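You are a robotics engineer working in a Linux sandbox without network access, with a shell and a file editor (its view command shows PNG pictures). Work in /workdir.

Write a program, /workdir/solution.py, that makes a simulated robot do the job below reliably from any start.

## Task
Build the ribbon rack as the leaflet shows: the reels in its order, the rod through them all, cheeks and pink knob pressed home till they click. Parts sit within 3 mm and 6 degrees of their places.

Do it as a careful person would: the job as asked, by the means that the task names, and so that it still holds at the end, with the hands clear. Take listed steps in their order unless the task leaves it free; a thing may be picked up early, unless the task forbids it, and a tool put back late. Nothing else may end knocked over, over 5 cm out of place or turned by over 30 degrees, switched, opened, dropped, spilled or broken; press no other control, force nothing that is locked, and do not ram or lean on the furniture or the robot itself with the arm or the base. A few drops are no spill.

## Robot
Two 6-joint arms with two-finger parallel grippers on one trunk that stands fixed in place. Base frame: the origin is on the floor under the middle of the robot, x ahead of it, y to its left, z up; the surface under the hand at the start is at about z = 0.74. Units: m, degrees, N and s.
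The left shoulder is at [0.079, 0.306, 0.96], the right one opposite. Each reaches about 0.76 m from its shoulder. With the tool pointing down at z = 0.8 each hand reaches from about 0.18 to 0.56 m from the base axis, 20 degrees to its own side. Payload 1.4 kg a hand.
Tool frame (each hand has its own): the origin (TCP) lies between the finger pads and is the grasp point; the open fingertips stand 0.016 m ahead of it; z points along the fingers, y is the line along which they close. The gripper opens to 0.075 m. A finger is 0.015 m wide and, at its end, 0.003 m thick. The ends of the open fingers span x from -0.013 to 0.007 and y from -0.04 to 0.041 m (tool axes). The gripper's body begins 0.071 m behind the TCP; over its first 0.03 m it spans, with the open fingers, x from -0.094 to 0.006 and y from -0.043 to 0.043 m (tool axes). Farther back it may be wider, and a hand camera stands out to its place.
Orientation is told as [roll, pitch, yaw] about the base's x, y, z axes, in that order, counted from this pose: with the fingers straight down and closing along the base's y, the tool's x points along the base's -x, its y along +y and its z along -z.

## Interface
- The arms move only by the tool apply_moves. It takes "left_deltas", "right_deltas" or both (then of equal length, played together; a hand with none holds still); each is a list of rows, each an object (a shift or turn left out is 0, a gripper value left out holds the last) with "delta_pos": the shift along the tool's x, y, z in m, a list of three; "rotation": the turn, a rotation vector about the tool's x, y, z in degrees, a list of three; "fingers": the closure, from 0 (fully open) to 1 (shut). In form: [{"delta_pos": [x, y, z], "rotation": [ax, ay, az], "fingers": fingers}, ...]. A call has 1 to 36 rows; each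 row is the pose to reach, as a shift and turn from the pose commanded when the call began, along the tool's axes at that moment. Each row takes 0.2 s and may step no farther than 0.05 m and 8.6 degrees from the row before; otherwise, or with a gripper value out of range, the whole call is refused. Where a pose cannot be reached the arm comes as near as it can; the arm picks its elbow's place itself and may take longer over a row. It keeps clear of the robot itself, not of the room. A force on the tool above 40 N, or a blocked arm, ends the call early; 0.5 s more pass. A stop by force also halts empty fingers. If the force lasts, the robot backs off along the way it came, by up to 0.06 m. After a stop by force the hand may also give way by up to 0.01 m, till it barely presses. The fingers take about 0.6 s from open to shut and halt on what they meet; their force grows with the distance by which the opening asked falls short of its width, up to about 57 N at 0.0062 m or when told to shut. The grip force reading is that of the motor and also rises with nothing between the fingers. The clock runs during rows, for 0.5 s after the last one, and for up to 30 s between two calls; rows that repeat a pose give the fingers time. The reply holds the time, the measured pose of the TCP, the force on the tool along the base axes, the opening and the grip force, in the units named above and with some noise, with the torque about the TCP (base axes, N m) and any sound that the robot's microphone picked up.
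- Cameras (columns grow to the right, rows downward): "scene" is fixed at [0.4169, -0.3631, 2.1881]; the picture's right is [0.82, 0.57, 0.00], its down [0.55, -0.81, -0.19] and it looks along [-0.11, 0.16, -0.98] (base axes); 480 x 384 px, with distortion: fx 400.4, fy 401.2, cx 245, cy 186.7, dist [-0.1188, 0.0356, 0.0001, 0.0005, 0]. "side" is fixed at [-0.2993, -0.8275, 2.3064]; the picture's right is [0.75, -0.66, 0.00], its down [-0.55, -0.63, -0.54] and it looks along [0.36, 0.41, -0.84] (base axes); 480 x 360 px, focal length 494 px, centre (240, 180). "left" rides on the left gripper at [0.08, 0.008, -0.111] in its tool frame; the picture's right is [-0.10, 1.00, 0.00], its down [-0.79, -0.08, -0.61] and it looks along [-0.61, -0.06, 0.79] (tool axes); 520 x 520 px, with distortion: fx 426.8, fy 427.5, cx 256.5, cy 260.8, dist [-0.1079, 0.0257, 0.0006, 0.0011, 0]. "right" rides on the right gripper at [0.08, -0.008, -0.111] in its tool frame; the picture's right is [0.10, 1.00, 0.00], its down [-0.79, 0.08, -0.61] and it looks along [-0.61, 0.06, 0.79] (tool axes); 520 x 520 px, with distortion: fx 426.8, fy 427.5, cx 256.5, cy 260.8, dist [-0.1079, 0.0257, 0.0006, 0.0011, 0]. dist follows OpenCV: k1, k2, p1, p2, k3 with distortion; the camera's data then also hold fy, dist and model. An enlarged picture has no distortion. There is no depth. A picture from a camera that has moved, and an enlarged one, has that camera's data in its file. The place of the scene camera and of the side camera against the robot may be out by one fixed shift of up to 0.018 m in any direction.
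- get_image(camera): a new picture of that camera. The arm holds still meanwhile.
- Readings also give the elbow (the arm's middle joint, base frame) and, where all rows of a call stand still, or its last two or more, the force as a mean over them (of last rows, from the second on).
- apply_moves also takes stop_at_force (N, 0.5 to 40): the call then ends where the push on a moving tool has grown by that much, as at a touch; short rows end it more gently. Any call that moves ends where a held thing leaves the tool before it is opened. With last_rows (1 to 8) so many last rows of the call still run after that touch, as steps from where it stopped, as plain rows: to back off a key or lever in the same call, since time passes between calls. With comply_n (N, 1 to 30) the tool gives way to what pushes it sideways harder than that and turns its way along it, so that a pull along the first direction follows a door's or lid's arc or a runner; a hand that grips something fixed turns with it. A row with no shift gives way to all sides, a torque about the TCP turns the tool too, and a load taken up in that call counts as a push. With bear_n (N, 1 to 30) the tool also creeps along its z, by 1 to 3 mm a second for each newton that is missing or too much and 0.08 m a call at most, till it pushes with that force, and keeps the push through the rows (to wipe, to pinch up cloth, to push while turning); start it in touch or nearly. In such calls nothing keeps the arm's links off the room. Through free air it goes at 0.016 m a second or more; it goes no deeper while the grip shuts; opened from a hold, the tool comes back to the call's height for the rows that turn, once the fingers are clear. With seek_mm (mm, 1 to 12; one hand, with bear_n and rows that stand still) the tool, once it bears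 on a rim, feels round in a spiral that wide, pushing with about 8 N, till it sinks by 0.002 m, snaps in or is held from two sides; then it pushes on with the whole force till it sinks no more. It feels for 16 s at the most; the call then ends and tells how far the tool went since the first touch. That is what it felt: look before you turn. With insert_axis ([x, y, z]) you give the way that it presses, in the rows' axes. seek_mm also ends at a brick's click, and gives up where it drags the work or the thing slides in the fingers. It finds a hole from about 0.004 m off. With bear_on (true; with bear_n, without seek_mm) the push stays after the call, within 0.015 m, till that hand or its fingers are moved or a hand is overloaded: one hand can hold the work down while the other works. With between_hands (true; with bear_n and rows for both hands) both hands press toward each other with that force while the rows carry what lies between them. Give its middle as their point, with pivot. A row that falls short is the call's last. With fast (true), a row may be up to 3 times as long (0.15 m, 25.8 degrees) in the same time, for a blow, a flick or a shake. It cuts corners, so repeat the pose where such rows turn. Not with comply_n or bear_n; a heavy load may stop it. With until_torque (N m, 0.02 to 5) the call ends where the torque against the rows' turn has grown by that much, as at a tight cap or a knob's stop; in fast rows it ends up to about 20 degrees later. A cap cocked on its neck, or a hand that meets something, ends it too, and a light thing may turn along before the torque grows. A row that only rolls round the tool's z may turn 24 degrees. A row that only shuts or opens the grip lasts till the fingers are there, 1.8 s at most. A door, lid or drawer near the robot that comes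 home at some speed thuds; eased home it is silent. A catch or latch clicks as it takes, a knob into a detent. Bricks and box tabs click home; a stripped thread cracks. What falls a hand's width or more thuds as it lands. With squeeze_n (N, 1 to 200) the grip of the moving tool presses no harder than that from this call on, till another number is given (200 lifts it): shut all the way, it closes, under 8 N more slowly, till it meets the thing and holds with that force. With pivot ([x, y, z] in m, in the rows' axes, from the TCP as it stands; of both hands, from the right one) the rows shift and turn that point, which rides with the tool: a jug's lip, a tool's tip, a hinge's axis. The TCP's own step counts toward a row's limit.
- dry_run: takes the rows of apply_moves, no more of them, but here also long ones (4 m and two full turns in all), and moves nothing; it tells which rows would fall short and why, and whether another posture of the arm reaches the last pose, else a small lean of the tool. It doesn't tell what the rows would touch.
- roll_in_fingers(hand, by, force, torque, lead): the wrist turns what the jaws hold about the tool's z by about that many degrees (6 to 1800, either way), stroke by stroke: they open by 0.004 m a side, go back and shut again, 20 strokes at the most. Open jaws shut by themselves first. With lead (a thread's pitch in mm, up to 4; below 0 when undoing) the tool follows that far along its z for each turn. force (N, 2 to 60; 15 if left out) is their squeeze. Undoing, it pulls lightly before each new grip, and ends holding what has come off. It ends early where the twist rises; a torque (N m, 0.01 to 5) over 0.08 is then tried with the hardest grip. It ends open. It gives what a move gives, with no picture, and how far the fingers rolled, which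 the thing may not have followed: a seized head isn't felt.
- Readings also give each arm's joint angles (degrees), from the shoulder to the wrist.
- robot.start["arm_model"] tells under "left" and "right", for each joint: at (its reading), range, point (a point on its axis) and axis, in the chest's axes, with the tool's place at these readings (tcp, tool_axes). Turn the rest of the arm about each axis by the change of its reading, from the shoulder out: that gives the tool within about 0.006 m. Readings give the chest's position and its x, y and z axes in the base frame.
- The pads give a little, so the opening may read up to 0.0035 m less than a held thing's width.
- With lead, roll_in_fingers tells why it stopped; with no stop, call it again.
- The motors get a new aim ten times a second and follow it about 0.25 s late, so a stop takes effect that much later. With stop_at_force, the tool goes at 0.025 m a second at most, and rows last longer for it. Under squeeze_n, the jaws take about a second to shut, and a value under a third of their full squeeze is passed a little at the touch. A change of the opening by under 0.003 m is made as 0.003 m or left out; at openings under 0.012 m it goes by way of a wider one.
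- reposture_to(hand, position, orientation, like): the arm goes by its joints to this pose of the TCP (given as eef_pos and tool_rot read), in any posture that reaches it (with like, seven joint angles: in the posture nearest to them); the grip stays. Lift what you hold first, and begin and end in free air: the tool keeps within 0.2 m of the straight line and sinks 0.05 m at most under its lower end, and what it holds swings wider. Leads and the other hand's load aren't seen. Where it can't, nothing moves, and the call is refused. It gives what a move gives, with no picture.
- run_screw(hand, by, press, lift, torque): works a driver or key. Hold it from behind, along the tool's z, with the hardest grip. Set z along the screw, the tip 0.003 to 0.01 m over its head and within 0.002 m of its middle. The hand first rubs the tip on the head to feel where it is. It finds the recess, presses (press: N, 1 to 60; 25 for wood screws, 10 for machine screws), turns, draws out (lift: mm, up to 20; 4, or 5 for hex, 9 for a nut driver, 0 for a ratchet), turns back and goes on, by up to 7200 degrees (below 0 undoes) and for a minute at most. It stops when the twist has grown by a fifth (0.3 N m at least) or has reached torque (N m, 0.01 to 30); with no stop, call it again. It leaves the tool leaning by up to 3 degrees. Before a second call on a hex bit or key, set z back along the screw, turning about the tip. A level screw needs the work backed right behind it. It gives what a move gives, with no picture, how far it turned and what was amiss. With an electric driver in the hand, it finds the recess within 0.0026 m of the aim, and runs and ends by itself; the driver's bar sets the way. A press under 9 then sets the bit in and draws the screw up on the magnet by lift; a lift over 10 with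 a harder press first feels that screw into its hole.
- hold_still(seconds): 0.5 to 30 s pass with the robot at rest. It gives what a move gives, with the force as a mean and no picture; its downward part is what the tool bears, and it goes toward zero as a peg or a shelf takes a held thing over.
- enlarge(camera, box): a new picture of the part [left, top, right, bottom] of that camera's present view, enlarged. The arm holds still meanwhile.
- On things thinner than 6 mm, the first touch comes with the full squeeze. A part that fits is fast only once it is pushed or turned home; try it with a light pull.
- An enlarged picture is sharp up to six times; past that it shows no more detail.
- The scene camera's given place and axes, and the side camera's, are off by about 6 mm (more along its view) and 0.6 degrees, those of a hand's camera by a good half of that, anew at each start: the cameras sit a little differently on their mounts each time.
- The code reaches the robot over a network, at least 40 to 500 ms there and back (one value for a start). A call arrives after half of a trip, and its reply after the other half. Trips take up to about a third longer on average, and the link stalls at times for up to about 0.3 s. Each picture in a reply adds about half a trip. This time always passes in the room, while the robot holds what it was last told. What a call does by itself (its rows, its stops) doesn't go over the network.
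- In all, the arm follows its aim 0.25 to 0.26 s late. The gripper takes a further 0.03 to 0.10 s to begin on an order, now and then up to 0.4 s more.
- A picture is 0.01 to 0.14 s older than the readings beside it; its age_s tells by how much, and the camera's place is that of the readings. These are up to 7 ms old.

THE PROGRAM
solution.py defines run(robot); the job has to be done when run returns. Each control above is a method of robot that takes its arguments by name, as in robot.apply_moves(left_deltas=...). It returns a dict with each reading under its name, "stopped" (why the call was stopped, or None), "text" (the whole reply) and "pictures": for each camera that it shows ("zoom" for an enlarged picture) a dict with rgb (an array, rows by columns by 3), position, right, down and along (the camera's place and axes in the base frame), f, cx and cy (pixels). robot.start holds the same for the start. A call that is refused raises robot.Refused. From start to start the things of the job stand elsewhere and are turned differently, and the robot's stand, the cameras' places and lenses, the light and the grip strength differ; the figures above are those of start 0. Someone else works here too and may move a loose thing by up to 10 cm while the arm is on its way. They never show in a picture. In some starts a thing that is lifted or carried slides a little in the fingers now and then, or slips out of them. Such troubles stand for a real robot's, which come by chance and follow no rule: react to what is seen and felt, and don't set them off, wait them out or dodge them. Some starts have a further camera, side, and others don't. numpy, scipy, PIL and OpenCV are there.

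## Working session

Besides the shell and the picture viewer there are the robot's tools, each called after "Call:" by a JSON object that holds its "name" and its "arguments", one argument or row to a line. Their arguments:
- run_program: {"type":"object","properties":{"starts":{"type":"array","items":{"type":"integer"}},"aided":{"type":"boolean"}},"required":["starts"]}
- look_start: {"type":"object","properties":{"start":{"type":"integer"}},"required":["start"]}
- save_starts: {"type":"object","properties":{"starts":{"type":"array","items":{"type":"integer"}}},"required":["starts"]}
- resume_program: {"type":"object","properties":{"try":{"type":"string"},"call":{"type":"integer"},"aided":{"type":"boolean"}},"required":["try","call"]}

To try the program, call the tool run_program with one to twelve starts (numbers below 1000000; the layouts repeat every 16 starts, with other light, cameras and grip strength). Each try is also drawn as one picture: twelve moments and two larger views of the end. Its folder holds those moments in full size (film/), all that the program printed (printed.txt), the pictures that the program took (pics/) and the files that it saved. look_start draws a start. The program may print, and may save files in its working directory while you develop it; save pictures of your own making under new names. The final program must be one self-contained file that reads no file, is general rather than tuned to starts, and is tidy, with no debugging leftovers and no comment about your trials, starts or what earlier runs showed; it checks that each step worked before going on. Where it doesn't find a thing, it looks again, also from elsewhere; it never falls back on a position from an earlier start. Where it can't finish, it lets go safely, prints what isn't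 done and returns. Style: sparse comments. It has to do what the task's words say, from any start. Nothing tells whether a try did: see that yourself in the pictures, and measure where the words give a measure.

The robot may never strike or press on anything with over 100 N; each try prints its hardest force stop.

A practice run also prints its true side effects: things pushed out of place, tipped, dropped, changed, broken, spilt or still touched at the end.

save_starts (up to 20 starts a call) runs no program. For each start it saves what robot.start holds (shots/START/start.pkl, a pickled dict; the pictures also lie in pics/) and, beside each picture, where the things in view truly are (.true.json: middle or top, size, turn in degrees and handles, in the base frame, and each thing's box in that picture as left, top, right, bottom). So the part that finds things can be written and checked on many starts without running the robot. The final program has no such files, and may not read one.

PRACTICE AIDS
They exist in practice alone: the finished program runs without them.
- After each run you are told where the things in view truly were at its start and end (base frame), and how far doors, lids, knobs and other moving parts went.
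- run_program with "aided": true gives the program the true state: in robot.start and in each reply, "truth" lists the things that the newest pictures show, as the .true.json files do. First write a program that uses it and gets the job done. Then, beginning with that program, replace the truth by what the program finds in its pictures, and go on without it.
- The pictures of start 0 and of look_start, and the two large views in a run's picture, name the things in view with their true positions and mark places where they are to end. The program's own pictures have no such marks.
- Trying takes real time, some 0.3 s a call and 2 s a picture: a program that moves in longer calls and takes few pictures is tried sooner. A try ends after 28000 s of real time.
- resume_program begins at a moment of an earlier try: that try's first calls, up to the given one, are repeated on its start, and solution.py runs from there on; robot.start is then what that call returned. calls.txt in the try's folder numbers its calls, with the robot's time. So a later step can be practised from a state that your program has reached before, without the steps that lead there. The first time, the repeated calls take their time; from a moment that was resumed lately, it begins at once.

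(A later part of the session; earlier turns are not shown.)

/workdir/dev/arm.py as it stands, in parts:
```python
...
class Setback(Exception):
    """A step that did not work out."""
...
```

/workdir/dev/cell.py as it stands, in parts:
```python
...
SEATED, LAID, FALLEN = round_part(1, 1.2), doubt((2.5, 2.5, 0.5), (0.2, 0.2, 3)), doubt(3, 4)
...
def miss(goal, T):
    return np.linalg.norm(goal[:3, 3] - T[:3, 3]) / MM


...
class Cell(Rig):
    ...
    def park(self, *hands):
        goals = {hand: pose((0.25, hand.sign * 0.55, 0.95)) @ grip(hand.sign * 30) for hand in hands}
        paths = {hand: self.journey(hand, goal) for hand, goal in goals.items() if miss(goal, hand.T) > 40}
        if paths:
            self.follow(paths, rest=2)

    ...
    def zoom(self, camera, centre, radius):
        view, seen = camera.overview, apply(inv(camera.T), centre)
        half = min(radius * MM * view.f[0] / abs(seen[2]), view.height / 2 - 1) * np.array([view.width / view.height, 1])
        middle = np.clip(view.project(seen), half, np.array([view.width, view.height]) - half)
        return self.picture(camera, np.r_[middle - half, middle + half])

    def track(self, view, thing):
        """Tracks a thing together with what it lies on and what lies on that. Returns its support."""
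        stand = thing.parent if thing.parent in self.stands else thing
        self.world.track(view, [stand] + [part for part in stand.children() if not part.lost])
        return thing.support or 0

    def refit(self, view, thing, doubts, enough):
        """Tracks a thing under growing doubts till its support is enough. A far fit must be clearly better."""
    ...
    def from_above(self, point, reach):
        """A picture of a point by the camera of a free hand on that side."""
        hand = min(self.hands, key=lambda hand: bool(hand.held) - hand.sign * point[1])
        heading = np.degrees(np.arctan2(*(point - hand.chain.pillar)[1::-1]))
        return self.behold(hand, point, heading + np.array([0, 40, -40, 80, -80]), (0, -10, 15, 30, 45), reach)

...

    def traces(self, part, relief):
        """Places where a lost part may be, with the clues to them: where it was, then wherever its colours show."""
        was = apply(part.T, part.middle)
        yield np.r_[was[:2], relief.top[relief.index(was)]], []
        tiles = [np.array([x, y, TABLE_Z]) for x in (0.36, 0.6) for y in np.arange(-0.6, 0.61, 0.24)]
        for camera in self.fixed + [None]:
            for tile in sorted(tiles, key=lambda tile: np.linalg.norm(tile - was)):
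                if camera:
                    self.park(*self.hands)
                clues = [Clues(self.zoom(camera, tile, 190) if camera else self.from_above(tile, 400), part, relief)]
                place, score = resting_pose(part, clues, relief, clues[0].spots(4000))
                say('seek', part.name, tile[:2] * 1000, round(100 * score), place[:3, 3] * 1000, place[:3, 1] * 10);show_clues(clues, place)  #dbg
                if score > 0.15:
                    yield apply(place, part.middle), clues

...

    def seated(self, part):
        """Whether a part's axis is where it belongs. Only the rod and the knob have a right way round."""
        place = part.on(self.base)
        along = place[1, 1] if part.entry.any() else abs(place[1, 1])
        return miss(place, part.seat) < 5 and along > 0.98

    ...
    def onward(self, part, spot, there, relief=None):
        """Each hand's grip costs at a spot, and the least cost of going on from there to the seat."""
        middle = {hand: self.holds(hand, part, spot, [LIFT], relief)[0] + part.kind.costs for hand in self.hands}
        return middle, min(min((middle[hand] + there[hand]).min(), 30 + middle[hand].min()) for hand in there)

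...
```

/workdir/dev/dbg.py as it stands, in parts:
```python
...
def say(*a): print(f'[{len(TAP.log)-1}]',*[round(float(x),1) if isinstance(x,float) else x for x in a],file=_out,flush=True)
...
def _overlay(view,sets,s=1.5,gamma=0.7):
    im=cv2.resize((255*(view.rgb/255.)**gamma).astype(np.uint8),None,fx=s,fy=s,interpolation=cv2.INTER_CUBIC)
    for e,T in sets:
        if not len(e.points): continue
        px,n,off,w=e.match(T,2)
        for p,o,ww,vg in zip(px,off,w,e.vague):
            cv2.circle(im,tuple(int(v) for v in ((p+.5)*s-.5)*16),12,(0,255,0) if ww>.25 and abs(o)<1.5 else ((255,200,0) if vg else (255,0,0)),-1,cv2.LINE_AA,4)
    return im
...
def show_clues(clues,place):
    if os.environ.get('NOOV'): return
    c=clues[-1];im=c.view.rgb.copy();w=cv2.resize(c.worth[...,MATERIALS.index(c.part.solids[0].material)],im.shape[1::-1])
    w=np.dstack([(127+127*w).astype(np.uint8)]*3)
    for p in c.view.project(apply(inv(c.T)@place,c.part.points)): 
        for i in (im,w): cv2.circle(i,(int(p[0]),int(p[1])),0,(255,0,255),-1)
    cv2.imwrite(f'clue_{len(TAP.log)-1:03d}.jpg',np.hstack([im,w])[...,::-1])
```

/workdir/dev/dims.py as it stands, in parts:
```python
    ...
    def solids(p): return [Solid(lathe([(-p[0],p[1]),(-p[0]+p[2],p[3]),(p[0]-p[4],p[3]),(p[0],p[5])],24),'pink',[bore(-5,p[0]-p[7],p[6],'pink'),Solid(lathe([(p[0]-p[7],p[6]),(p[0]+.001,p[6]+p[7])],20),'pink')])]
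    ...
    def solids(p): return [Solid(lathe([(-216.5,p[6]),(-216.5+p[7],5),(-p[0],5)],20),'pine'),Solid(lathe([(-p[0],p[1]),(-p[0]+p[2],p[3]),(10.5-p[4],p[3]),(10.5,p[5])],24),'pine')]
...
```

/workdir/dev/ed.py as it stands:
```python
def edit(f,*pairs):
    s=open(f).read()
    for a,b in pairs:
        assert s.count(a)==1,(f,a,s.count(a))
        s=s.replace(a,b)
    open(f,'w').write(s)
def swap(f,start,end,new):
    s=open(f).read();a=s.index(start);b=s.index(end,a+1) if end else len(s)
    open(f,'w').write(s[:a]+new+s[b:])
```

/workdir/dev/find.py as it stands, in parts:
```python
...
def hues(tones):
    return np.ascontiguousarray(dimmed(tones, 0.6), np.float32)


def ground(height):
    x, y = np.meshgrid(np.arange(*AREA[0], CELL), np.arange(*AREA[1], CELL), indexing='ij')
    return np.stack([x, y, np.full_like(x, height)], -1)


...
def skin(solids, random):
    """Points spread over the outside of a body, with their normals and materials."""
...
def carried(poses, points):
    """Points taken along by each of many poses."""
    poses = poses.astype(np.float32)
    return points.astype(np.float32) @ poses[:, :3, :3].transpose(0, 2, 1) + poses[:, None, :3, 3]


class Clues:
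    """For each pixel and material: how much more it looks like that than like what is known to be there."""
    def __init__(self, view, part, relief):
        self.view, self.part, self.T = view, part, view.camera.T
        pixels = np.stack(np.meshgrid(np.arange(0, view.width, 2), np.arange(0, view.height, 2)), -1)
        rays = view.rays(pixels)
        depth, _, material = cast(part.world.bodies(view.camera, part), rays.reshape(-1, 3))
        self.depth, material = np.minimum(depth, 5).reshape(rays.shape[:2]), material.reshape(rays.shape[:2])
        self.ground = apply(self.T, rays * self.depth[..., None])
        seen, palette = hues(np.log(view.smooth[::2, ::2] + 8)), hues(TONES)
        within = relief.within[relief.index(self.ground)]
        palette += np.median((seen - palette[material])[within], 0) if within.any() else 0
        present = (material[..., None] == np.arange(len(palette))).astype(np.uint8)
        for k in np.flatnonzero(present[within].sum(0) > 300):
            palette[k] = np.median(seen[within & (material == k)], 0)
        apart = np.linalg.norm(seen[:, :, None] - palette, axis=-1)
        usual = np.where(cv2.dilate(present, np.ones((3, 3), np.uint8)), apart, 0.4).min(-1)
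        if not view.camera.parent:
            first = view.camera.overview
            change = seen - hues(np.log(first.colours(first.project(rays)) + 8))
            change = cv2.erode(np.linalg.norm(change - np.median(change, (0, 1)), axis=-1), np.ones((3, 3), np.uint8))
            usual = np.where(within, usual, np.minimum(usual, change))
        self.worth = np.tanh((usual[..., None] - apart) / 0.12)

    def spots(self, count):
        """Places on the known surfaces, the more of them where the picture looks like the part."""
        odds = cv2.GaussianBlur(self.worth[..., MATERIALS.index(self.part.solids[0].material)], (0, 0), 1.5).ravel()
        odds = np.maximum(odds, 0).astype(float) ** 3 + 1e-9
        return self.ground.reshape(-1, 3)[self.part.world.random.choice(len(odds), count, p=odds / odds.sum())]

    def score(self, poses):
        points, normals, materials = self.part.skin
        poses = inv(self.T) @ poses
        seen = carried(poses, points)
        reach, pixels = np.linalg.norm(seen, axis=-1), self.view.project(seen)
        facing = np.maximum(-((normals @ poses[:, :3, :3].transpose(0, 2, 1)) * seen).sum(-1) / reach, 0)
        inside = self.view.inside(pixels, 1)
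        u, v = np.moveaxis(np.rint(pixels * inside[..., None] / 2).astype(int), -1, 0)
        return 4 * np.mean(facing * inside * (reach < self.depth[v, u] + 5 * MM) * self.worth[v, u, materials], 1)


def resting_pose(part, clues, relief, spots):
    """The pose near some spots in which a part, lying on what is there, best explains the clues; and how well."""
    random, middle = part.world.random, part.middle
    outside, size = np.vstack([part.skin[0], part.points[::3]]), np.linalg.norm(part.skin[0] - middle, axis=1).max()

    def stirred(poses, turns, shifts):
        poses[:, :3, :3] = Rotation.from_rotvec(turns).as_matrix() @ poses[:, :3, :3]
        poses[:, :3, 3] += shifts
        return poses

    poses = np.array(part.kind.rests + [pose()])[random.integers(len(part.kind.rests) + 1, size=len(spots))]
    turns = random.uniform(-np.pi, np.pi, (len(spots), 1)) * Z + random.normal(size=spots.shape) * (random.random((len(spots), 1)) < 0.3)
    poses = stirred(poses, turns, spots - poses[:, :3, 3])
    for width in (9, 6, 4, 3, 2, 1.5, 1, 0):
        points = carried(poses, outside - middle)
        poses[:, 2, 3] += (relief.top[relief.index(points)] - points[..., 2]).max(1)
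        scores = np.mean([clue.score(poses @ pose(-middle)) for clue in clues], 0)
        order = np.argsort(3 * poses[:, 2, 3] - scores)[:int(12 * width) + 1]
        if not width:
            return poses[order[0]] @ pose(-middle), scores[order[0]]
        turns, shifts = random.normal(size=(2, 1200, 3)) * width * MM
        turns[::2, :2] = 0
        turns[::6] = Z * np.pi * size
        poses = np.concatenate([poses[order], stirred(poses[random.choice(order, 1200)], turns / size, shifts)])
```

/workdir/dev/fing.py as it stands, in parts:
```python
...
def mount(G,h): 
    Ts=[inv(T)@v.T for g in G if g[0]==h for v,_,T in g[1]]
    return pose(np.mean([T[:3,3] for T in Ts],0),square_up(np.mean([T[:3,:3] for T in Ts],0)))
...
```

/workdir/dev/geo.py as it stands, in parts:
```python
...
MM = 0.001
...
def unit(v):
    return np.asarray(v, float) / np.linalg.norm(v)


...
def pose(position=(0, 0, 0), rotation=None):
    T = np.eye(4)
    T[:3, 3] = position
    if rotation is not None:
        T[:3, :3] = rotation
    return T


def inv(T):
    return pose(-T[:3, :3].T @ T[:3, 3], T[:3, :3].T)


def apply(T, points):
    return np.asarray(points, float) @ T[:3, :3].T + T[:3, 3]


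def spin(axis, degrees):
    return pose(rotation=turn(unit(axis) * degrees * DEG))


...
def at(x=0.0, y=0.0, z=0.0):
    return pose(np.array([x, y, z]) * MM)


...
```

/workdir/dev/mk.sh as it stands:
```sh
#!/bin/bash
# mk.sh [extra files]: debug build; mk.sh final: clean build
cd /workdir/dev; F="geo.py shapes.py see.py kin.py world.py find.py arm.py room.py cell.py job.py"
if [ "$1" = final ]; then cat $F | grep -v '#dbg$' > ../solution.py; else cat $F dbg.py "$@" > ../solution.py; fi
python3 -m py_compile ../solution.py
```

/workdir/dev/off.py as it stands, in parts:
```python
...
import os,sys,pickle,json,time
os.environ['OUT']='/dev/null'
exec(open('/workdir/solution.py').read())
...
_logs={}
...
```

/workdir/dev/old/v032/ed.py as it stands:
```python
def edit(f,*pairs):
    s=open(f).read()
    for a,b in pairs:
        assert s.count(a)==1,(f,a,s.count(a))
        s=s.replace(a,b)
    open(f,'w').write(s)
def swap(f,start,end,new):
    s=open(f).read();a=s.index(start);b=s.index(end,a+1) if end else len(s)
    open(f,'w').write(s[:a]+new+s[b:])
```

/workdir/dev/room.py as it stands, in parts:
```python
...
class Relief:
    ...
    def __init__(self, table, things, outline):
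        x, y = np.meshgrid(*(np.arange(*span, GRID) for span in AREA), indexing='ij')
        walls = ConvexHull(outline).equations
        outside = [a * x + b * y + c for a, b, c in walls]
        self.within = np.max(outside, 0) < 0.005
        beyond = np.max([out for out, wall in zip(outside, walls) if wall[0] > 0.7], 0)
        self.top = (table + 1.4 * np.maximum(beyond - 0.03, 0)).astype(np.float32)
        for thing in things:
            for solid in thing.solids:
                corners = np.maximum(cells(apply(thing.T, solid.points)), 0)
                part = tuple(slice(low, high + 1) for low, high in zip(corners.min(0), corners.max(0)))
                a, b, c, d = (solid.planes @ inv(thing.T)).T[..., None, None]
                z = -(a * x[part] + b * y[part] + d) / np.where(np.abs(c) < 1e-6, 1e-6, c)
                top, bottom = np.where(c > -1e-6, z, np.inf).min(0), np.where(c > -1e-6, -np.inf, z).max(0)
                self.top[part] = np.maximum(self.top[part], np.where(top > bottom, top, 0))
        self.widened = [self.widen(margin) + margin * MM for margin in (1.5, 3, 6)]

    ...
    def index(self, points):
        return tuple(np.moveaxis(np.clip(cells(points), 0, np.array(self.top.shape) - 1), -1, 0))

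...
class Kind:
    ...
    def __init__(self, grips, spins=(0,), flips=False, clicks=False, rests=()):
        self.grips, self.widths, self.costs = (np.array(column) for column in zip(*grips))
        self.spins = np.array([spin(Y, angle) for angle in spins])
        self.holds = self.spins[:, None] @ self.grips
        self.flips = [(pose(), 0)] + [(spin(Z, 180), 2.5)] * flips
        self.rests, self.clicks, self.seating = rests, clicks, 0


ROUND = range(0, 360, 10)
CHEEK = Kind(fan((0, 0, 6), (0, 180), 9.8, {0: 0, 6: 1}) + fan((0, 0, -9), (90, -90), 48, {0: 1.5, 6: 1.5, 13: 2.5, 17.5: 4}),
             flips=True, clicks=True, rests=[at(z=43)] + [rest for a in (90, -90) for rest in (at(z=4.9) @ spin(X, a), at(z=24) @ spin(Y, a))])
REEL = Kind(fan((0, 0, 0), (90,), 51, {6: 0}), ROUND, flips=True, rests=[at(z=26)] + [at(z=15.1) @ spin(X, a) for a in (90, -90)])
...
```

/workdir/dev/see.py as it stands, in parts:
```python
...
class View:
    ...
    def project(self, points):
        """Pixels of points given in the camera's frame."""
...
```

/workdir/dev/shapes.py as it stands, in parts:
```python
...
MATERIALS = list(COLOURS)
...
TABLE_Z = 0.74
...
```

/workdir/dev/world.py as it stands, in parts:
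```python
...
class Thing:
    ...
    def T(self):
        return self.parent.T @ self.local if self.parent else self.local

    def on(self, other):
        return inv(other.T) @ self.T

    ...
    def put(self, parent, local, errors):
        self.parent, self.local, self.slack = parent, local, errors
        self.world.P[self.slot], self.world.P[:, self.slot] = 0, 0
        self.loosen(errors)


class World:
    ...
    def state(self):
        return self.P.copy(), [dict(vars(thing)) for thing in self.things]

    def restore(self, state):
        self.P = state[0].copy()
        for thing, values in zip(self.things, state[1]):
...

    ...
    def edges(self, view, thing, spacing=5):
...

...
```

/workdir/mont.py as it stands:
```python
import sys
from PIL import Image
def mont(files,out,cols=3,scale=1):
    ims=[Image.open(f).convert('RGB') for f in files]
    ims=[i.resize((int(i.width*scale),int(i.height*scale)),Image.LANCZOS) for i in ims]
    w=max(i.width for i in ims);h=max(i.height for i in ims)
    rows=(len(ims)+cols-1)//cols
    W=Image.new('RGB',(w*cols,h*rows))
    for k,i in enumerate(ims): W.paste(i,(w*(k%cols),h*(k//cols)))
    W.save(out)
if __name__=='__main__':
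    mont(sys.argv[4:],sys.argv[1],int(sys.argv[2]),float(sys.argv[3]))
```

```bash
cd /workdir/dev; python3 - <<'E'
from ed import *
edit('room.py',("""        self.within = np.max(outside, 0) < 0.005
""","""        self.within = np.max(outside, 0) < 0.005
        self.around = np.max([out - 0.05 * wall[0] for out, wall in zip(outside, walls)], 0) < 0.06
"""),
("""        self.rests, self.clicks, self.seating = rests, clicks, 0
""","""        self.rests, self.clicks, self.seating = rests, clicks, 0
        self.askew = self.grips[:, 2, 2] > -0.55
"""),
("""rests=[at(z=43)] + [rest for a in (90, -90) for rest in (at(z=4.9) @ spin(X, a), at(z=24) @ spin(Y, a))])""",
 """rests=[at(z=43), at(z=4.9) @ spin(X, 90), at(z=24) @ spin(Y, 90)])"""))
swap('find.py','    def spots(self, count):','    def score(','''    def spots(self, count):
        """Places on the known surfaces, the more of them where the picture looks like the part."""
        odds = cv2.GaussianBlur(self.worth[..., MATERIALS.index(self.part.solids[0].material)], (0, 0), 1.5)
        odds = np.maximum(odds * self.around, 0).ravel().astype(float) ** 3 + 1e-9
        return self.ground.reshape(-1, 3)[self.part.world.random.choice(len(odds), count, p=odds / odds.sum())]

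''')
edit('find.py',("""        within = relief.within[relief.index(self.ground)]
""","""        within, self.around = (area[relief.index(self.ground)] for area in (relief.within, relief.around))
"""))
swap('find.py','def resting_pose(',None,'''def resting_pose(part, clues, relief, spots, rest=None):
    """The pose near some spots in which a part, lying on what is there, best explains the clues; and how well.
    With a rest the part lies only in that way, without one in any."""
    random, middle = part.world.random, part.middle
    outside, size = np.vstack([part.skin[0], part.points[::3]]), np.linalg.norm(part.skin[0] - middle, axis=1).max()
    rests, axes = (part.kind.rests + [pose()], np.ones(3)) if rest is None else ([rest], Z)

    def stirred(poses, turns, shifts):
        poses[:, :3, :3] = Rotation.from_rotvec(turns * axes).as_matrix() @ poses[:, :3, :3]
        poses[:, :3, 3] += shifts
        return poses

    poses = np.array(rests)[random.integers(len(rests), size=len(spots))]
    turns = random.uniform(-np.pi, np.pi, (len(spots), 1)) * Z + random.normal(size=spots.shape) * (random.random((len(spots), 1)) < 0.3)
    poses = stirred(poses, turns, spots - poses[:, :3, 3])
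    for width in (9, 6, 4, 3, 2, 1.5, 1, 0):
        points = carried(poses, outside - middle)
        poses[:, 2, 3] += (relief.top[relief.index(points)] - points[..., 2]).max(1)
        scores = np.mean([clue.score(poses @ pose(-middle)) for clue in clues], 0)
        scores[~relief.around[relief.index(poses[:, :3, 3])]] = -1
        order = np.argsort(3 * poses[:, 2, 3] - scores)[:int(12 * width) + 1]
        if not width:
            return poses[order[0]] @ pose(-middle), scores[order[0]]
        turns, shifts = random.normal(size=(2, 1200, 3)) * width * MM
        turns[::2, :2] = 0
        turns[::6] = Z * np.pi * size
        poses = np.concatenate([poses[order], stirred(poses[random.choice(order, 1200)], turns / size, shifts)])
''')
swap('cell.py','    def traces(self','    def seated(','''    def clues(self, view, point, part, relief):
        self.track(view, min(self.stands, key=lambda stand: miss(pose(point), stand.T)))
        return Clues(view, part, relief)

    def traces(self, part, relief):
        """Places where a lost part may be, with the clues to them: where it was, then wherever its colours show."""
        was = apply(part.T, part.middle)
        yield np.r_[was[:2], relief.top[relief.index(was)]], []
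        tiles = [np.array([x, y, TABLE_Z]) for x in (0.4, 0.6) for y in np.arange(-0.48, 0.49, 0.24)]
        for camera in self.fixed + [None]:
            for tile in sorted(tiles, key=lambda tile: np.linalg.norm(tile - was)):
                if camera:
                    self.park(*self.hands)
                clues = [self.clues(self.zoom(camera, tile, 190) if camera else self.from_above(tile, 400), tile, part, relief)]
                place, score = resting_pose(part, clues, relief, clues[0].spots(4000))
                say('seek', part.name, tile[:2] * 1000, round(100 * score), place[:3, 3] * 1000, place[:3, 1] * 10);show_clues(clues, place)  #dbg
                if score > 0.15:
                    yield apply(place, part.middle), clues

    def recognise(self, part, clues, point, relief):
        """Fits a part to the last of the clues' pictures: as it was, and lying in each way near a point."""
        close, start, fits = clues[-1], self.world.state(), []
        spots = np.vstack([close.spots(1500), point + self.world.random.normal(size=(1500, 3)) * 0.01])
        places = [resting_pose(part, clues, relief, spots, rest) for rest in [None] + part.kind.rests]
        guesses = [(0.05, part.parent, part.local, part.slack)]
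        for k, (place, _) in enumerate(places):
            middle = pose(apply(place, part.middle))
            guesses += [(-0.08 * (k == 0), self.table, inv(self.table.T) @ middle @ spin(Z, yaw) @ inv(middle) @ place, FALLEN)
                        for yaw in (0, 180)]
        for favour, *guess in guesses:
            part.lost = False
            part.put(*guess)
            support, score = self.track(close.view, part), close.score(part.T[None])[0]
            say('     guess', round(support * 100), round(score * 100), part.T[:3, 3] * 1000, part.T[:3, 1] * 10, part.T[:3, 2] * 10, self.rests(part, relief))  #dbg
            if support > 0.55 and score > 0.6 * max(best for _, best in places) and self.rests(part, relief):
                fits.append((support + favour + 0.3 * score, self.world.state()))
            self.world.restore(start)
        if fits:
            self.world.restore(max(fits, key=lambda fit: fit[0])[1])
        say('  close', [round(100 * s) for _, s in places], len(fits), part.T[:3, 3] * 1000, part.T[:3, 1] * 10, part.T[:3, 2] * 10);show_clues([close], part.T if fits else places[0][0])  #dbg

    def seek(self, part):
        """Finds a lost part again and makes sure of it with a hand's camera."""
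        relief = self.relief()
        for point, clues in self.traces(part, relief):
            view = self.from_above(point, 340 if part is self.rod else 260)
            self.recognise(part, clues + [self.clues(view, point, part, relief)], point, relief)
            if not part.lost:
                say('  found', part.parent.name, part.T[:3, 3] * 1000, part.T[:3, 1] * 10)  #dbg
                part.fitted = self.seated(part)
                if part.fitted:
                    part.put(self.base, part.seat, SEATED)
                return
        raise Setback(f'the {part.name} is nowhere to be seen')

''')
edit('cell.py',("""        return middle, min(min((middle[hand] + there[hand]).min(), 30 + middle[hand].min()) for hand in there)""",
"""        return middle, min((middle[hand] + np.minimum(there[hand], 30 + 15 * part.kind.askew)).min() for hand in there)"""))
E
grep -n "def state" -A8 world.py; cat geo.py | sed -n 1,30p
```

```text
76:    def state(self):
77-        return self.P.copy(), [dict(vars(thing)) for thing in self.things]
78-
79-    def restore(self, state):
80-        self.P = state[0].copy()
81-        for thing, values in zip(self.things, state[1]):
82-            vars(thing).update(values)
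83-
84-    def bodies(self, camera, without):
import re
from contextlib import suppress
from functools import lru_cache
from itertools import accumulate

import numpy as np
import cv2
from scipy.spatial import ConvexHull
from scipy.spatial.transform import Rotation

MM = 0.001
DEG = np.pi / 180
X, Y, Z = np.eye(3)


# ---------------------------------------------------------------- geometry

def unit(v):
    return np.asarray(v, float) / np.linalg.norm(v)


def turn(vector):
    return cv2.Rodrigues(np.asarray(vector, float))[0]


def turn_of(matrix):
    return Rotation.from_matrix(matrix[:3, :3]).as_rotvec()


def pose(position=(0, 0, 0), rotation=None):
```

```bash
cd /workdir/dev; python3 - <<'E'
from ed import *
edit('room.py',("""rests=[at(z=43), at(z=4.9) @ spin(X, 90), at(z=24) @ spin(Y, 90)])""","""rests=[at(z=43)] + [rest for a in (90, -90) for rest in (at(z=4.9) @ spin(X, a), at(z=24) @ spin(Y, a))])"""))
E
./mk.sh; cat > t33.py <<'E'
import os;os.environ['NOOV']='1'
import off
from off import *
off._out=open('/dev/null','w') if not os.environ.get('V') else sys.stdout
ims=[]
for a in sys.argv[2:]:
    s,ns=a.split(':');run=s if '_' in s else f'032_start{s}'
    for n in map(int,ns.split(',')):
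        j,v=state(run,n);part=[p for p in j.parts if p.lost][0];relief=j.relief();t0=time.time()
        h=v.camera.parent;point=apply(h.T,h.mount[:3,3]+(0.34 if part is j.rod else 0.26)*unit([-0.36,0,1]))
        j.recognise(part,[j.clues(v,point,part,relief)],point,relief)
        print(run,n,part.name,'LOST' if part.lost else (round(float(part.support),2),part.parent.name),part.T[:3,3]*1000,part.T[:3,1]*10,part.T[:3,2]*10,round(time.time()-t0,1),file=sys.stdout,flush=True)
        im=off._overlay(v,[] if part.lost else [(j.world.edges(v,part),part.on(v.camera))],1.5)
        c=(v.project(apply(inv(v.camera.T),point if part.lost else apply(part.T,part.middle)))*1.5).astype(int).clip(130,650)
        im=im[c[1]-130:c[1]+130,c[0]-130:c[0]+130].copy();cv2.putText(im,f'{s}:{n}',(3,15),0,.5,(0,0,255));ims.append(im)
    off._logs.clear()
while len(ims)%5: ims.append(0*ims[0])
cv2.imwrite(sys.argv[1],np.vstack([np.hstack(ims[k:k+5]) for k in range(0,len(ims),5)])[...,::-1])
E
export OMP_NUM_THREADS=1; grep -h " close " ../runs/032_start48/out.txt ../runs/031_start39/out.txt | cut -c1-60; python3 t33.py /tmp/a.png 49:33,37,41,46,51,212 51:75,79,83 55:51,197 57:150,211 58:48,238 > /tmp/a.txt 2>&1 & python3 t33.py /tmp/b.png 50:79 56:162,276,280,284,289,301,317,342,363,390,415,427,511 > /tmp/b.txt 2>&1; wait; cat /tmp/a.txt /tmp/b.txt | sed 's/ \+/ /g'; python3 ../mont.py /tmp/m.png 1 1 /tmp/a.png /tmp/b.png
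```

```text
[230]   close 78 [344.  146.6 757.3] [ 2.7  9.6 -0.2]
[294]   close 83 [350.  134.  758.2] [-6.4 -7.6  0.7]
032_start49 33 right cheek LOST [451.9 325.1 855.3] [1.7 9.9 0. ] [ 0. -0. 10.] 8.3
032_start49 37 right cheek LOST [451.9 325.1 854.9] [1.7 9.9 0. ] [ 0. -0. 10.] 9.3
032_start49 41 right cheek LOST [451.9 325.1 854.6] [1.7 9.9 0. ] [ 0. -0. 10.] 9.0
032_start49 46 right cheek LOST [451.9 325.1 854.4] [1.7 9.9 0. ] [ 0. -0. 10.] 10.4
032_start49 51 right cheek LOST [451.9 325.1 854.2] [1.7 9.9 0. ] [ 0. -0. 10.] 9.6
032_start49 212 left cheek LOST [476.6 133.6 869.4] [ 5. 8.7 -0. ] [-0. 0. 10.] 7.8
032_start51 75 left cheek LOST [550.1 391.7 870.5] [-1.1 9.9 0. ] [ 0. -0. 10.] 8.8
032_start51 79 left cheek LOST [550.1 391.7 870.3] [-1.1 9.9 0. ] [ 0. -0. 10.] 9.3
032_start51 83 left cheek (0.69, 'table') [617.1 410.2 791.7] [ 0.6 10. 0.5] [ 0.4 -0.5 10. ] 10.0
032_start55 51 right cheek (0.97, 'table') [410.8 32.2 751.3] [-0.1 0.1 10. ] [-5.5 -8.3 0. ] 10.2
032_start55 197 yellow reel LOST [ 466.1 -341.4 852.8] [-1. 9.9 0.6] [-0.6 -0.6 10. ] 7.3
032_start57 150 yellow reel (0.95, 'table') [ 418. -399.2 770.5] [-2.6 9.7 -0.2] [-3.8 -0.8 9.2] 7.4
032_start57 211 yellow reel (0.93, 'table') [ 417.9 -398.2 771. ] [ 2.6 -9.7 0. ] [ 0.4 0.2 10. ] 7.4
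032_start58 48 right cheek (0.86, 'table') [561.5 154.7 769.2] [1.9 9.8 0.3] [ 9.8 -1.9 0.1] 8.8
032_start58 238 right cheek LOST [ 393.9 -137.6 785.8] [1. 9.9 0. ] [-0. 0. 10.] 9.1
032_start50 79 left cheek (0.95, 'table') [530.5 227.6 747.8] [ 0.2 0.1 -10. ] [ 0.8 -10. -0. ] 8.6
032_start56 162 blue reel (1.0, 'table') [ 417.9 -231.2 773.3] [-1. -9.9 -0.2] [ 2.9 -0.5 9.6] 7.3
032_start56 276 knob (1.0, 'table') [499.1 85.6 749.3] [ -0. 0.1 -10. ] [6.9 7.2 0. ] 6.5
032_start56 280 knob (1.0, 'table') [499.4 85.4 749.1] [ -0. 0.1 -10. ] [7.5 6.6 0. ] 7.6
032_start56 284 knob (1.0, 'table') [499.2 85.5 749.6] [ 0. 0.1 -10. ] [7.8 6.3 0. ] 7.2
032_start56 289 knob (1.0, 'table') [499.3 85.3 749.4] [ -0. 0. -10.] [3.7 9.3 0. ] 7.4
032_start56 301 knob (1.0, 'table') [499.5 85.5 749.2] [ 0. 0.1 -10. ] [5.5 8.4 0.1] 6.9
032_start56 317 knob (1.0, 'table') [499. 85.9 749.8] [ -0. 0. -10.] [7.7 6.4 0. ] 7.2
032_start56 342 knob (1.0, 'table') [499.1 85.9 749.6] [ 0. 0. -10.] [10. 0.7 0. ] 7.0
032_start56 363 knob (1.0, 'table') [513.6 98.6 749.9] [ -0. 0.1 -10. ] [ 9.7 2.5 -0. ] 7.3
032_start56 390 knob (1.0, 'table') [514.8 101.8 749.8] [ -0. 0. -10.] [10. 0.8 -0. ] 6.1
032_start56 415 knob (1.0, 'table') [515.7 101. 749.8] [ 0. -0. -10.] [9.1 4.2 0. ] 5.9
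032_start56 427 knob (1.0, 'table') [516.6 101. 749.5] [ 0. -0. -10.] [-3.4 9.4 -0. ] 7.2
032_start56 511 knob (0.99, 'table') [ 397.6 -231.5 758.5] [-0.8 10. -0. ] [-0.1 0. 10. ] 7.3
```

View /tmp/m.png

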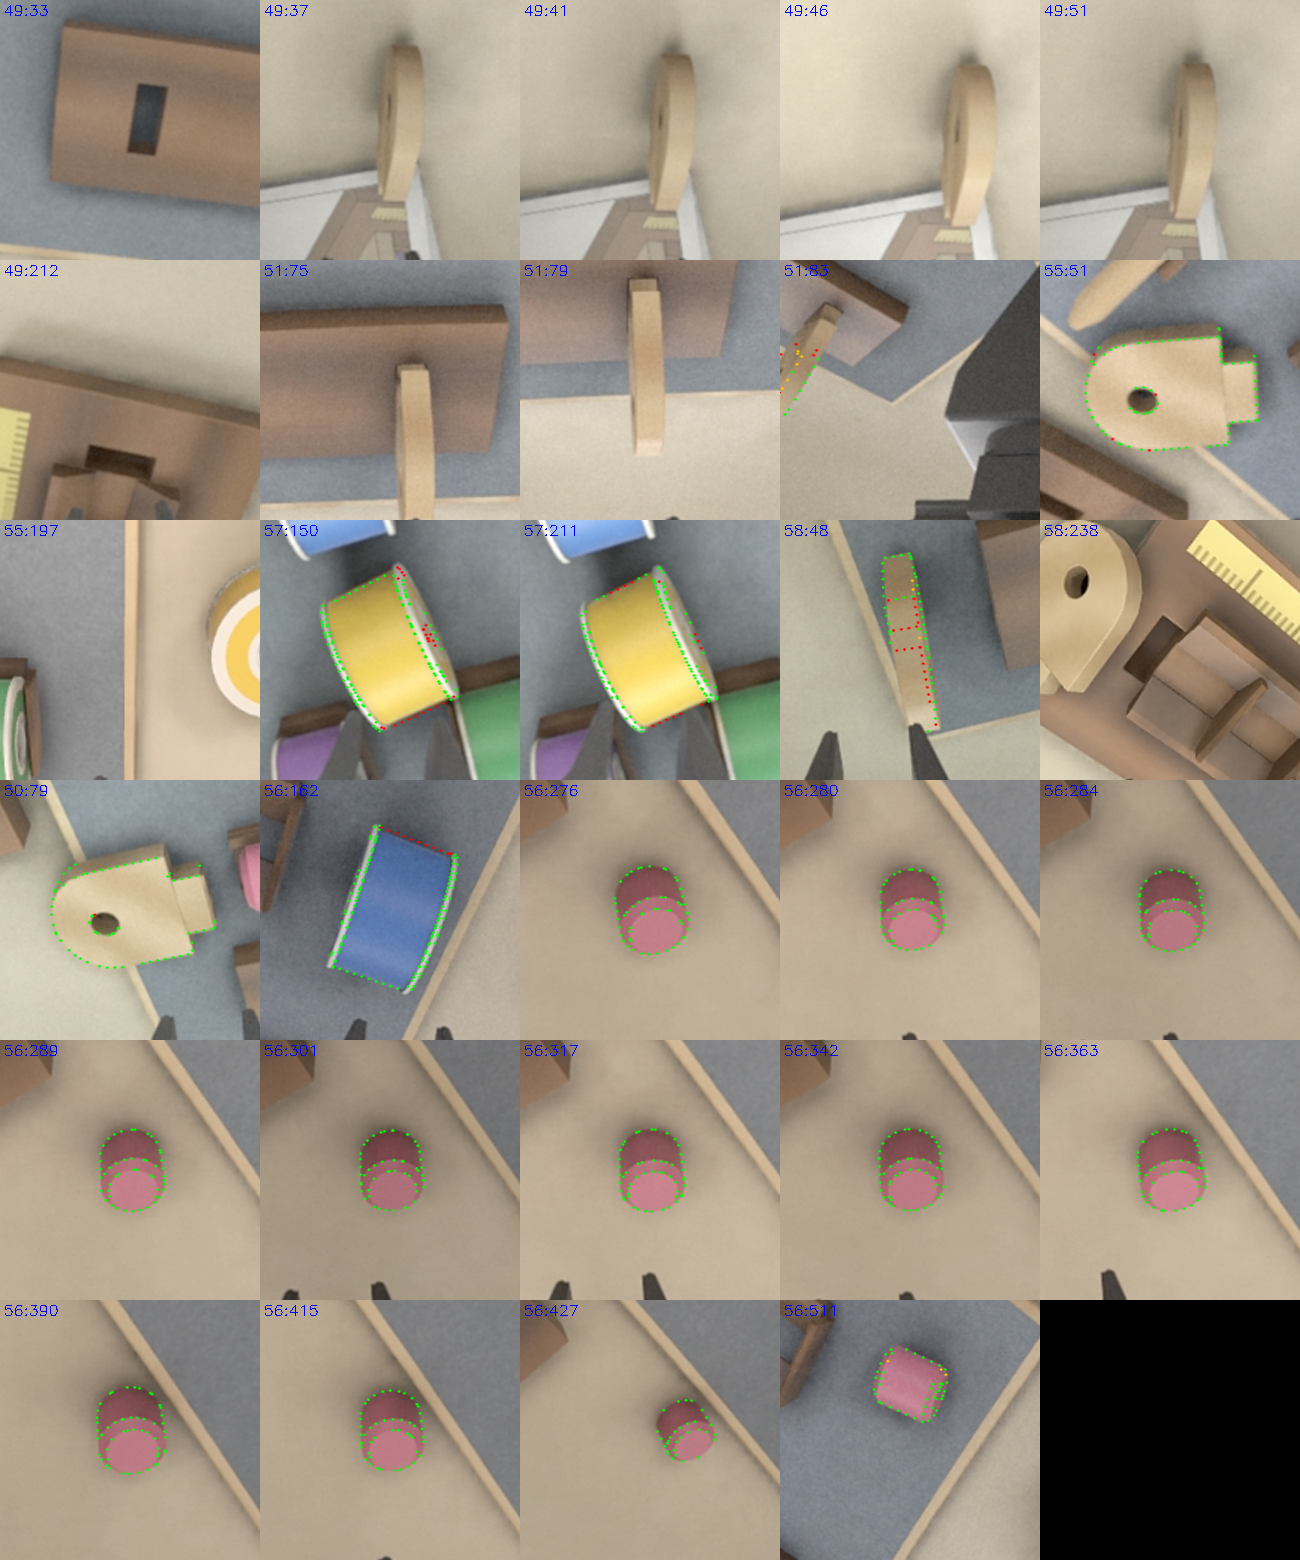

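```bash
cd /workdir/dev; export OMP_NUM_THREADS=1; V=1 python3 t33.py /tmp/a.png 55:197 58:238 49:51 51:79 2>&1 | grep -v "~" | sed 's/ \+/ /g;s/\[ /[/g' | cut -c1-130
```

```text
[0] guess 14 -69 [466.6 -341.7 853. ] [-1. 9.9 0.6] [-0.7 -0.6 10. ] False
[0] guess 87 1 [462.9 -276.4 753.4] [-0.3 -0.2 10. ] [-10. 0. -0.3] True
[0] guess 88 -3 [461.4 -278.8 753.8] [-0.3 -0.1 10. ] [10. 0.1 0.3] True
[0] guess 24 -2 [454.9 -270.2 764.7] [-6.5 7.6 0. ] [-0. -0. 10.] True
[0] guess 18 -20 [454.6 -270.2 764.7] [6.5 -7.6 -0. ] [-0. -0. 10.] True
[0] guess 87 3 [462.5 -277.5 753.3] [-0.3 -0.2 10. ] [-9.1 -4. -0.3] True
[0] guess 88 -5 [462.5 -277.5 753.3] [-0.3 -0.2 10. ] [9.2 4. 0.3] True
[0] guess 87 -3 [463.4 -276.1 753.7] [0.3 0.2 -10. ] [3. 9.5 0.3] True
[0] guess 87 -15 [463.3 -276.1 753.6] [0.3 0.2 -10. ] [-2.9 -9.6 -0.3] True
[0] close [12, 0, 7, 3] 0 [466.1 -341.4 852.8] [-1. 9.9 0.6] [-0.6 -0.6 10. ]
032_start55 197 yellow reel LOST [466.1 -341.4 852.8] [-1. 9.9 0.6] [-0.6 -0.6 10. ] 7.8
[0] guess 12 -39 [393.8 -137.6 785.8] [1. 9.9 0. ] [-0. 0. 10.] True
[0] guess 27 94 [400. -171.2 758.2] [-0.1 -2.2 9.8] [9.5 3. 0.8] True
[0] guess 30 74 [378.9 -177.6 757.9] [0.1 2.1 9.8] [-9.5 -3. 0.7] True
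[0] guess 9 40 [340.7 -15.1 778. ] [-10. 0.1 -0. ] [-0. 0.1 10. ] True
[0] guess 30 35 [340.7 -13.5 777.8] [10. -0.1 -0. ] [0. -0. 10.] True
[0] guess 25 90 [401.6 -167.6 759.6] [-0. 0. 10.] [9.1 4.2 0. ] True
[0] guess 31 86 [381.6 -176.7 759.8] [0. 0. 10.] [-9.1 -4.3 0. ] True
[0] guess 35 44 [337.7 -31.9 758.7] [-10. 0.1 -0. ] [0.1 10. -0. ] True
[0] guess 18 42 [337.5 -54.7 759.6] [10. -0.1 0. ] [-0.1 -10. 0. ] True
[0] guess 39 77 [385.2 -172.1 759.7] [-0. 0. -10.] [-9.9 1.6 0. ] True
[0] guess 30 61 [407. -175.6 759.7] [-0. 0. -10.] [9.9 -1.6 -0. ] True
[0] guess 42 41 [338.3 -56.8 758.8] [-10. 0.1 -0. ] [-0.1 -10. -0. ] True
[0] guess 40 37 [338.3 -35.2 759. ] [10. -0.1 -0. ] [0.1 10. 0. ] True
[0] close [95, 41, 94, 47, 78, 42] 0 [393.9 -137.6 785.8] [1. 9.9 0. ] [-0. 0. 10.]
032_start58 238 right cheek LOST [393.9 -137.6 785.8] [1. 9.9 0. ] [-0. 0. 10.] 8.0
[0] guess 21 -26 [452. 325.4 854.8] [1.7 9.8 0.1] [0. -0.1 10. ] False
[0] guess 6 44 [603.4 285.1 772.9] [-7.2 -2.5 6.4] [6.6 -5.2 5.4] True
[0] guess 17 16 [589. 296.8 772.9] [7.2 2.5 6.4] [-6.6 5.2 5.4] True
[0] guess 18 33 [581.3 293.1 781.7] [-9.5 3.3 0. ] [-0. -0. 10.] True
[0] guess 15 24 [581.4 293.1 781.7] [9.5 -3.3 -0. ] [-0. -0. 10.] True
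[0] guess 26 32 [586.6 289. 766.1] [0. 0. 10.] [9.9 -1.3 -0. ] True
[0] guess 26 26 [564.9 291.7 766. ] [-0. -0. 10.] [-9.9 1.3 -0. ] True
[0] guess 9 28 [585.9 304. 767. ] [-6.6 7.5 -0. ] [7.5 6.6 -0. ] True
[0] guess 4 25 [569.1 289.5 767. ] [6.6 -7.5 -0. ] [-7.5 -6.6 0. ] True
[0] guess 20 25 [586.6 296.6 764.2] [-0. 0. -10.] [9.9 1.7 -0. ] True
[0] guess 16 17 [564.8 292.9 764.1] [0. -0. -10.] [-9.9 -1.7 -0. ] True
[0] guess 12 30 [588.6 279.5 763.9] [-9.9 -1.3 0. ] [1.3 -9.9 0. ] True
[0] guess 18 20 [585.9 301.3 763.8] [9.9 1.3 0. ] [-1.3 9.9 -0. ] True
[0] close [45, 34, 32, 28, 25, 31] 0 [451.9 325.1 854.2] [1.7 9.9 0. ] [0. -0. 10.]
032_start49 51 right cheek LOST [451.9 325.1 854.2] [1.7 9.9 0. ] [0. -0. 10.] 8.0
[0] guess 16 3 [550.7 391.7 870. ] [-1.1 9.9 0. ] [0. -0. 10.] False
[0] guess 23 34 [665.3 215.8 760.7] [7.8 -2.6 -5.7] [-6.1 -1.6 -7.7] True
[0] guess 13 5 [678.5 218.6 760.4] [-7.8 2.6 -5.7] [6.1 1.6 -7.7] True
[0] guess 31 37 [684.8 207.8 801.7] [10. -0.3 0. ] [-0. -0. 10.] True
[0] guess 16 31 [685. 208. 801.7] [-10. 0.3 0. ] [0. -0. 10.] True
[0] guess 11 18 [664.6 215. 762.1] [0. -0. 10.] [3. -9.5 -0. ] True
[0] guess 13 13 [657.9 235.7 761.8] [-0. 0. 10.] [-3. 9.5 -0. ] True
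[0] guess 19 32 [677.4 192.8 785.7] [8.9 -4.6 0. ] [-4.6 -8.9 0. ] True
[0] guess 23 22 [687.3 212.2 785.6] [-8.9 4.6 -0. ] [4.6 8.9 0. ] True
[0] guess 10 20 [661.2 240.8 759. ] [-0. -0. -10.] [2.5 9.7 -0. ] True
[0] guess 5 12 [656.1 219.7 759.3] [0. -0. -10.] [-2.5 -9.7 -0. ] True
[0] guess 14 25 [663.2 244.7 765.2] [9.1 -4.1 -0. ] [4.1 9.1 0. ] True
[0] guess 9 18 [654.1 224.3 765.3] [-9.1 4.1 0. ] [-4.1 -9.1 -0. ] True
[0] close [37, 37, 19, 32, 21, 27] 0 [550.1 391.7 870.3] [-1.1 9.9 0. ] [0. -0. 10.]
032_start51 79 left cheek LOST [550.1 391.7 870.3] [-1.1 9.9 0. ] [0. -0. 10.] 7.6
```

```bash
cd /workdir/dev; python3 - <<'E'
from ed import *
edit('find.py',("""            palette[k] = np.median(seen[within & (material == k)], 0)
""","""            if k != MATERIALS.index('card'):
                palette[k] = np.median(seen[within & (material == k)], 0)
"""),
("""        if not view.camera.parent:
""","""        ambient = cv2.medianBlur(np.ascontiguousarray(view.rgb[::2, ::2]), 111)
        usual = np.minimum(usual, np.linalg.norm(seen - hues(np.log(ambient + 8.0)), axis=-1))
        if not view.camera.parent:
"""))
edit('cell.py',("""        places = [resting_pose(part, clues, relief, spots, rest) for rest in [None] + part.kind.rests]
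        guesses = [(0.05, part.parent, part.local, part.slack)]
        for k, (place, _) in enumerate(places):
            middle = pose(apply(place, part.middle))
            guesses += [(-0.08 * (k == 0), self.table, inv(self.table.T) @ middle @ spin(Z, yaw) @ inv(middle) @ place, FALLEN)
                        for yaw in (0, 180)]
""","""        spots = spots[np.linalg.norm(spots - point, axis=1) < 0.1]
        guesses = [(0.05, part.parent, part.local, part.slack)]
        for rest in [None, None] + part.kind.rests:
            place, _ = resting_pose(part, clues, relief, spots, rest)
            middle = pose(apply(place, part.middle))
            guesses += [(-0.08 * (rest is None), self.table, inv(self.table.T) @ middle @ spin(Z, yaw) @ inv(middle) @ place, FALLEN)
                        for yaw in (0, 180)]
"""),
("""            support, score = self.track(close.view, part), close.score(part.T[None])[0]
""","""            self.refit(close.view, part, [np.zeros(6), 2 * FALLEN], 0.8)
            support, score = part.support or 0, close.score(part.T[None])[0]
"""),
("""            if support > 0.55 and score > 0.6 * max(best for _, best in places) and self.rests(part, relief):
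""","""            if support + 0.3 * min(score, 0.3) > 0.65 and self.rests(part, relief):
"""),
("""[round(100 * s) for _, s in places], len(fits)""","""len(fits)"""),("places[0][0])  #dbg","place)  #dbg"))
E
./mk.sh; export OMP_NUM_THREADS=1;  python3 t33.py /tmp/a.png 49:33,37,41,46,51,212 51:75,79,83,120 55:51,197 57:150 58:48,238 > /tmp/a.txt 2>&1 & python3 t33.py /tmp/b.png 50:79 56:162,276,427,511 48:230 031_start39:294 51:87,91,99,103,107,128 > /tmp/b.txt 2>&1; wait; cat /tmp/a.txt /tmp/b.txt | sed 's/ \+/ /g'; python3 ../mont.py /tmp/m.png 1 1 /tmp/a.png /tmp/b.png
```

```text
032_start49 33 right cheek LOST [451.9 325.1 855.3] [1.7 9.9 0. ] [ 0. -0. 10.] 9.6
032_start49 37 right cheek (0.85, 'table') [566.5 302.5 771.5] [1.7 9.9 0. ] [-9.9 1.7 0.4] 7.8
032_start49 41 right cheek (0.83, 'table') [566.4 303.1 771.6] [1.7 9.9 0. ] [-9.8 1.7 0.5] 10.9
032_start49 46 right cheek (0.83, 'table') [566.5 303.6 772.2] [1.6 9.9 0. ] [-9.9 1.6 0.4] 11.4
032_start49 51 right cheek (0.86, 'table') [564.9 305.6 771.9] [-1.6 -9.9 -0. ] [-9.9 1.6 0.2] 11.1
032_start49 212 left cheek LOST [476.6 133.6 869.4] [ 5. 8.7 -0. ] [-0. 0. 10.] 9.8
032_start51 75 left cheek (0.82, 'table') [554.5 394.6 786. ] [ 1.3 -9.9 0.2] [-9.9 -1.3 -0.1] 9.5
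032_start51 79 left cheek LOST [550.1 391.7 870.3] [-1.1 9.9 0. ] [ 0. -0. 10.] 6.9
032_start51 83 left cheek LOST [550.1 391.7 870. ] [-1.1 9.9 0. ] [ 0. -0. 10.] 6.6
032_start51 120 left cheek LOST [550.1 391.7 870.2] [-1.1 9.9 0. ] [ 0. -0. 10.] 6.4
032_start55 51 right cheek (0.97, 'table') [410.6 32.7 751.5] [-0.1 0. 10. ] [-5.5 -8.3 -0. ] 10.9
032_start55 197 yellow reel (0.87, 'table') [ 462.5 -277.5 753.3] [-0.3 -0.2 10. ] [10. 0.4 0.3] 7.7
032_start57 150 yellow reel (0.97, 'table') [ 416.9 -398.7 770.3] [-2.5 9.7 -0.1] [-0.1 0.1 10. ] 8.2
032_start58 48 right cheek (0.9, 'table') [545.4 158.6 785.5] [1.7 9.8 0.1] [ 1. -0.3 9.9] 9.6
032_start58 238 right cheek (0.93, 'table') [ 384.6 -172.8 758.3] [-0.5 -6.4 7.7] [-9.9 1. 0.2] 9.7
032_start50 79 left cheek (0.96, 'table') [530.5 227.6 747.9] [ 0.2 0. -10. ] [ 0.7 -10. -0. ] 10.1
032_start56 162 blue reel (1.0, 'table') [ 418. -231.2 773.3] [-1.1 -9.9 -0.2] [ 2.7 -0.5 9.6] 9.7
032_start56 276 knob (1.0, 'table') [499.2 85.6 749.3] [ -0. 0.1 -10. ] [5.7 8.2 0. ] 8.2
032_start56 427 knob (0.63, 'table') [518.7 99.5 749.9] [ 2.6 9.6 -0.3] [ 8.3 -2.4 -5. ] 5.6
032_start56 511 knob (0.98, 'table') [ 397.4 -231.3 759.1] [-0.6 10. -0. ] [-0. 0. 10.] 7.9
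032_start48 230 knob (1.0, 'table') [344.6 146. 754.7] [2.6 9.7 0. ] [ 0.1 -0.1 10. ] 7.5
031_start39 294 knob (0.98, 'table') [350.8 133.8 757. ] [-6.7 -7.4 0.2] [-7.4 6.7 -0.4] 8.2
032_start51 87 left cheek LOST [550.1 391.7 869.9] [-1.1 9.9 0. ] [ 0. -0. 10.] 9.6
032_start51 91 left cheek LOST [550.1 391.7 869.8] [-1.1 9.9 0. ] [ 0. -0. 10.] 10.0
032_start51 99 left cheek LOST [550.1 391.7 870. ] [-1.1 9.9 0. ] [ 0. -0. 10.] 10.0
032_start51 103 left cheek LOST [550.1 391.7 870.2] [-1.1 9.9 0. ] [ 0. -0. 10.] 8.1
032_start51 107 left cheek LOST [550.1 391.7 870. ] [-1.1 9.9 0. ] [ 0. -0. 10.] 9.6
032_start51 128 left cheek LOST [550.1 391.7 869.8] [-1.1 9.9 0. ] [ 0. -0. 10.] 7.3
```

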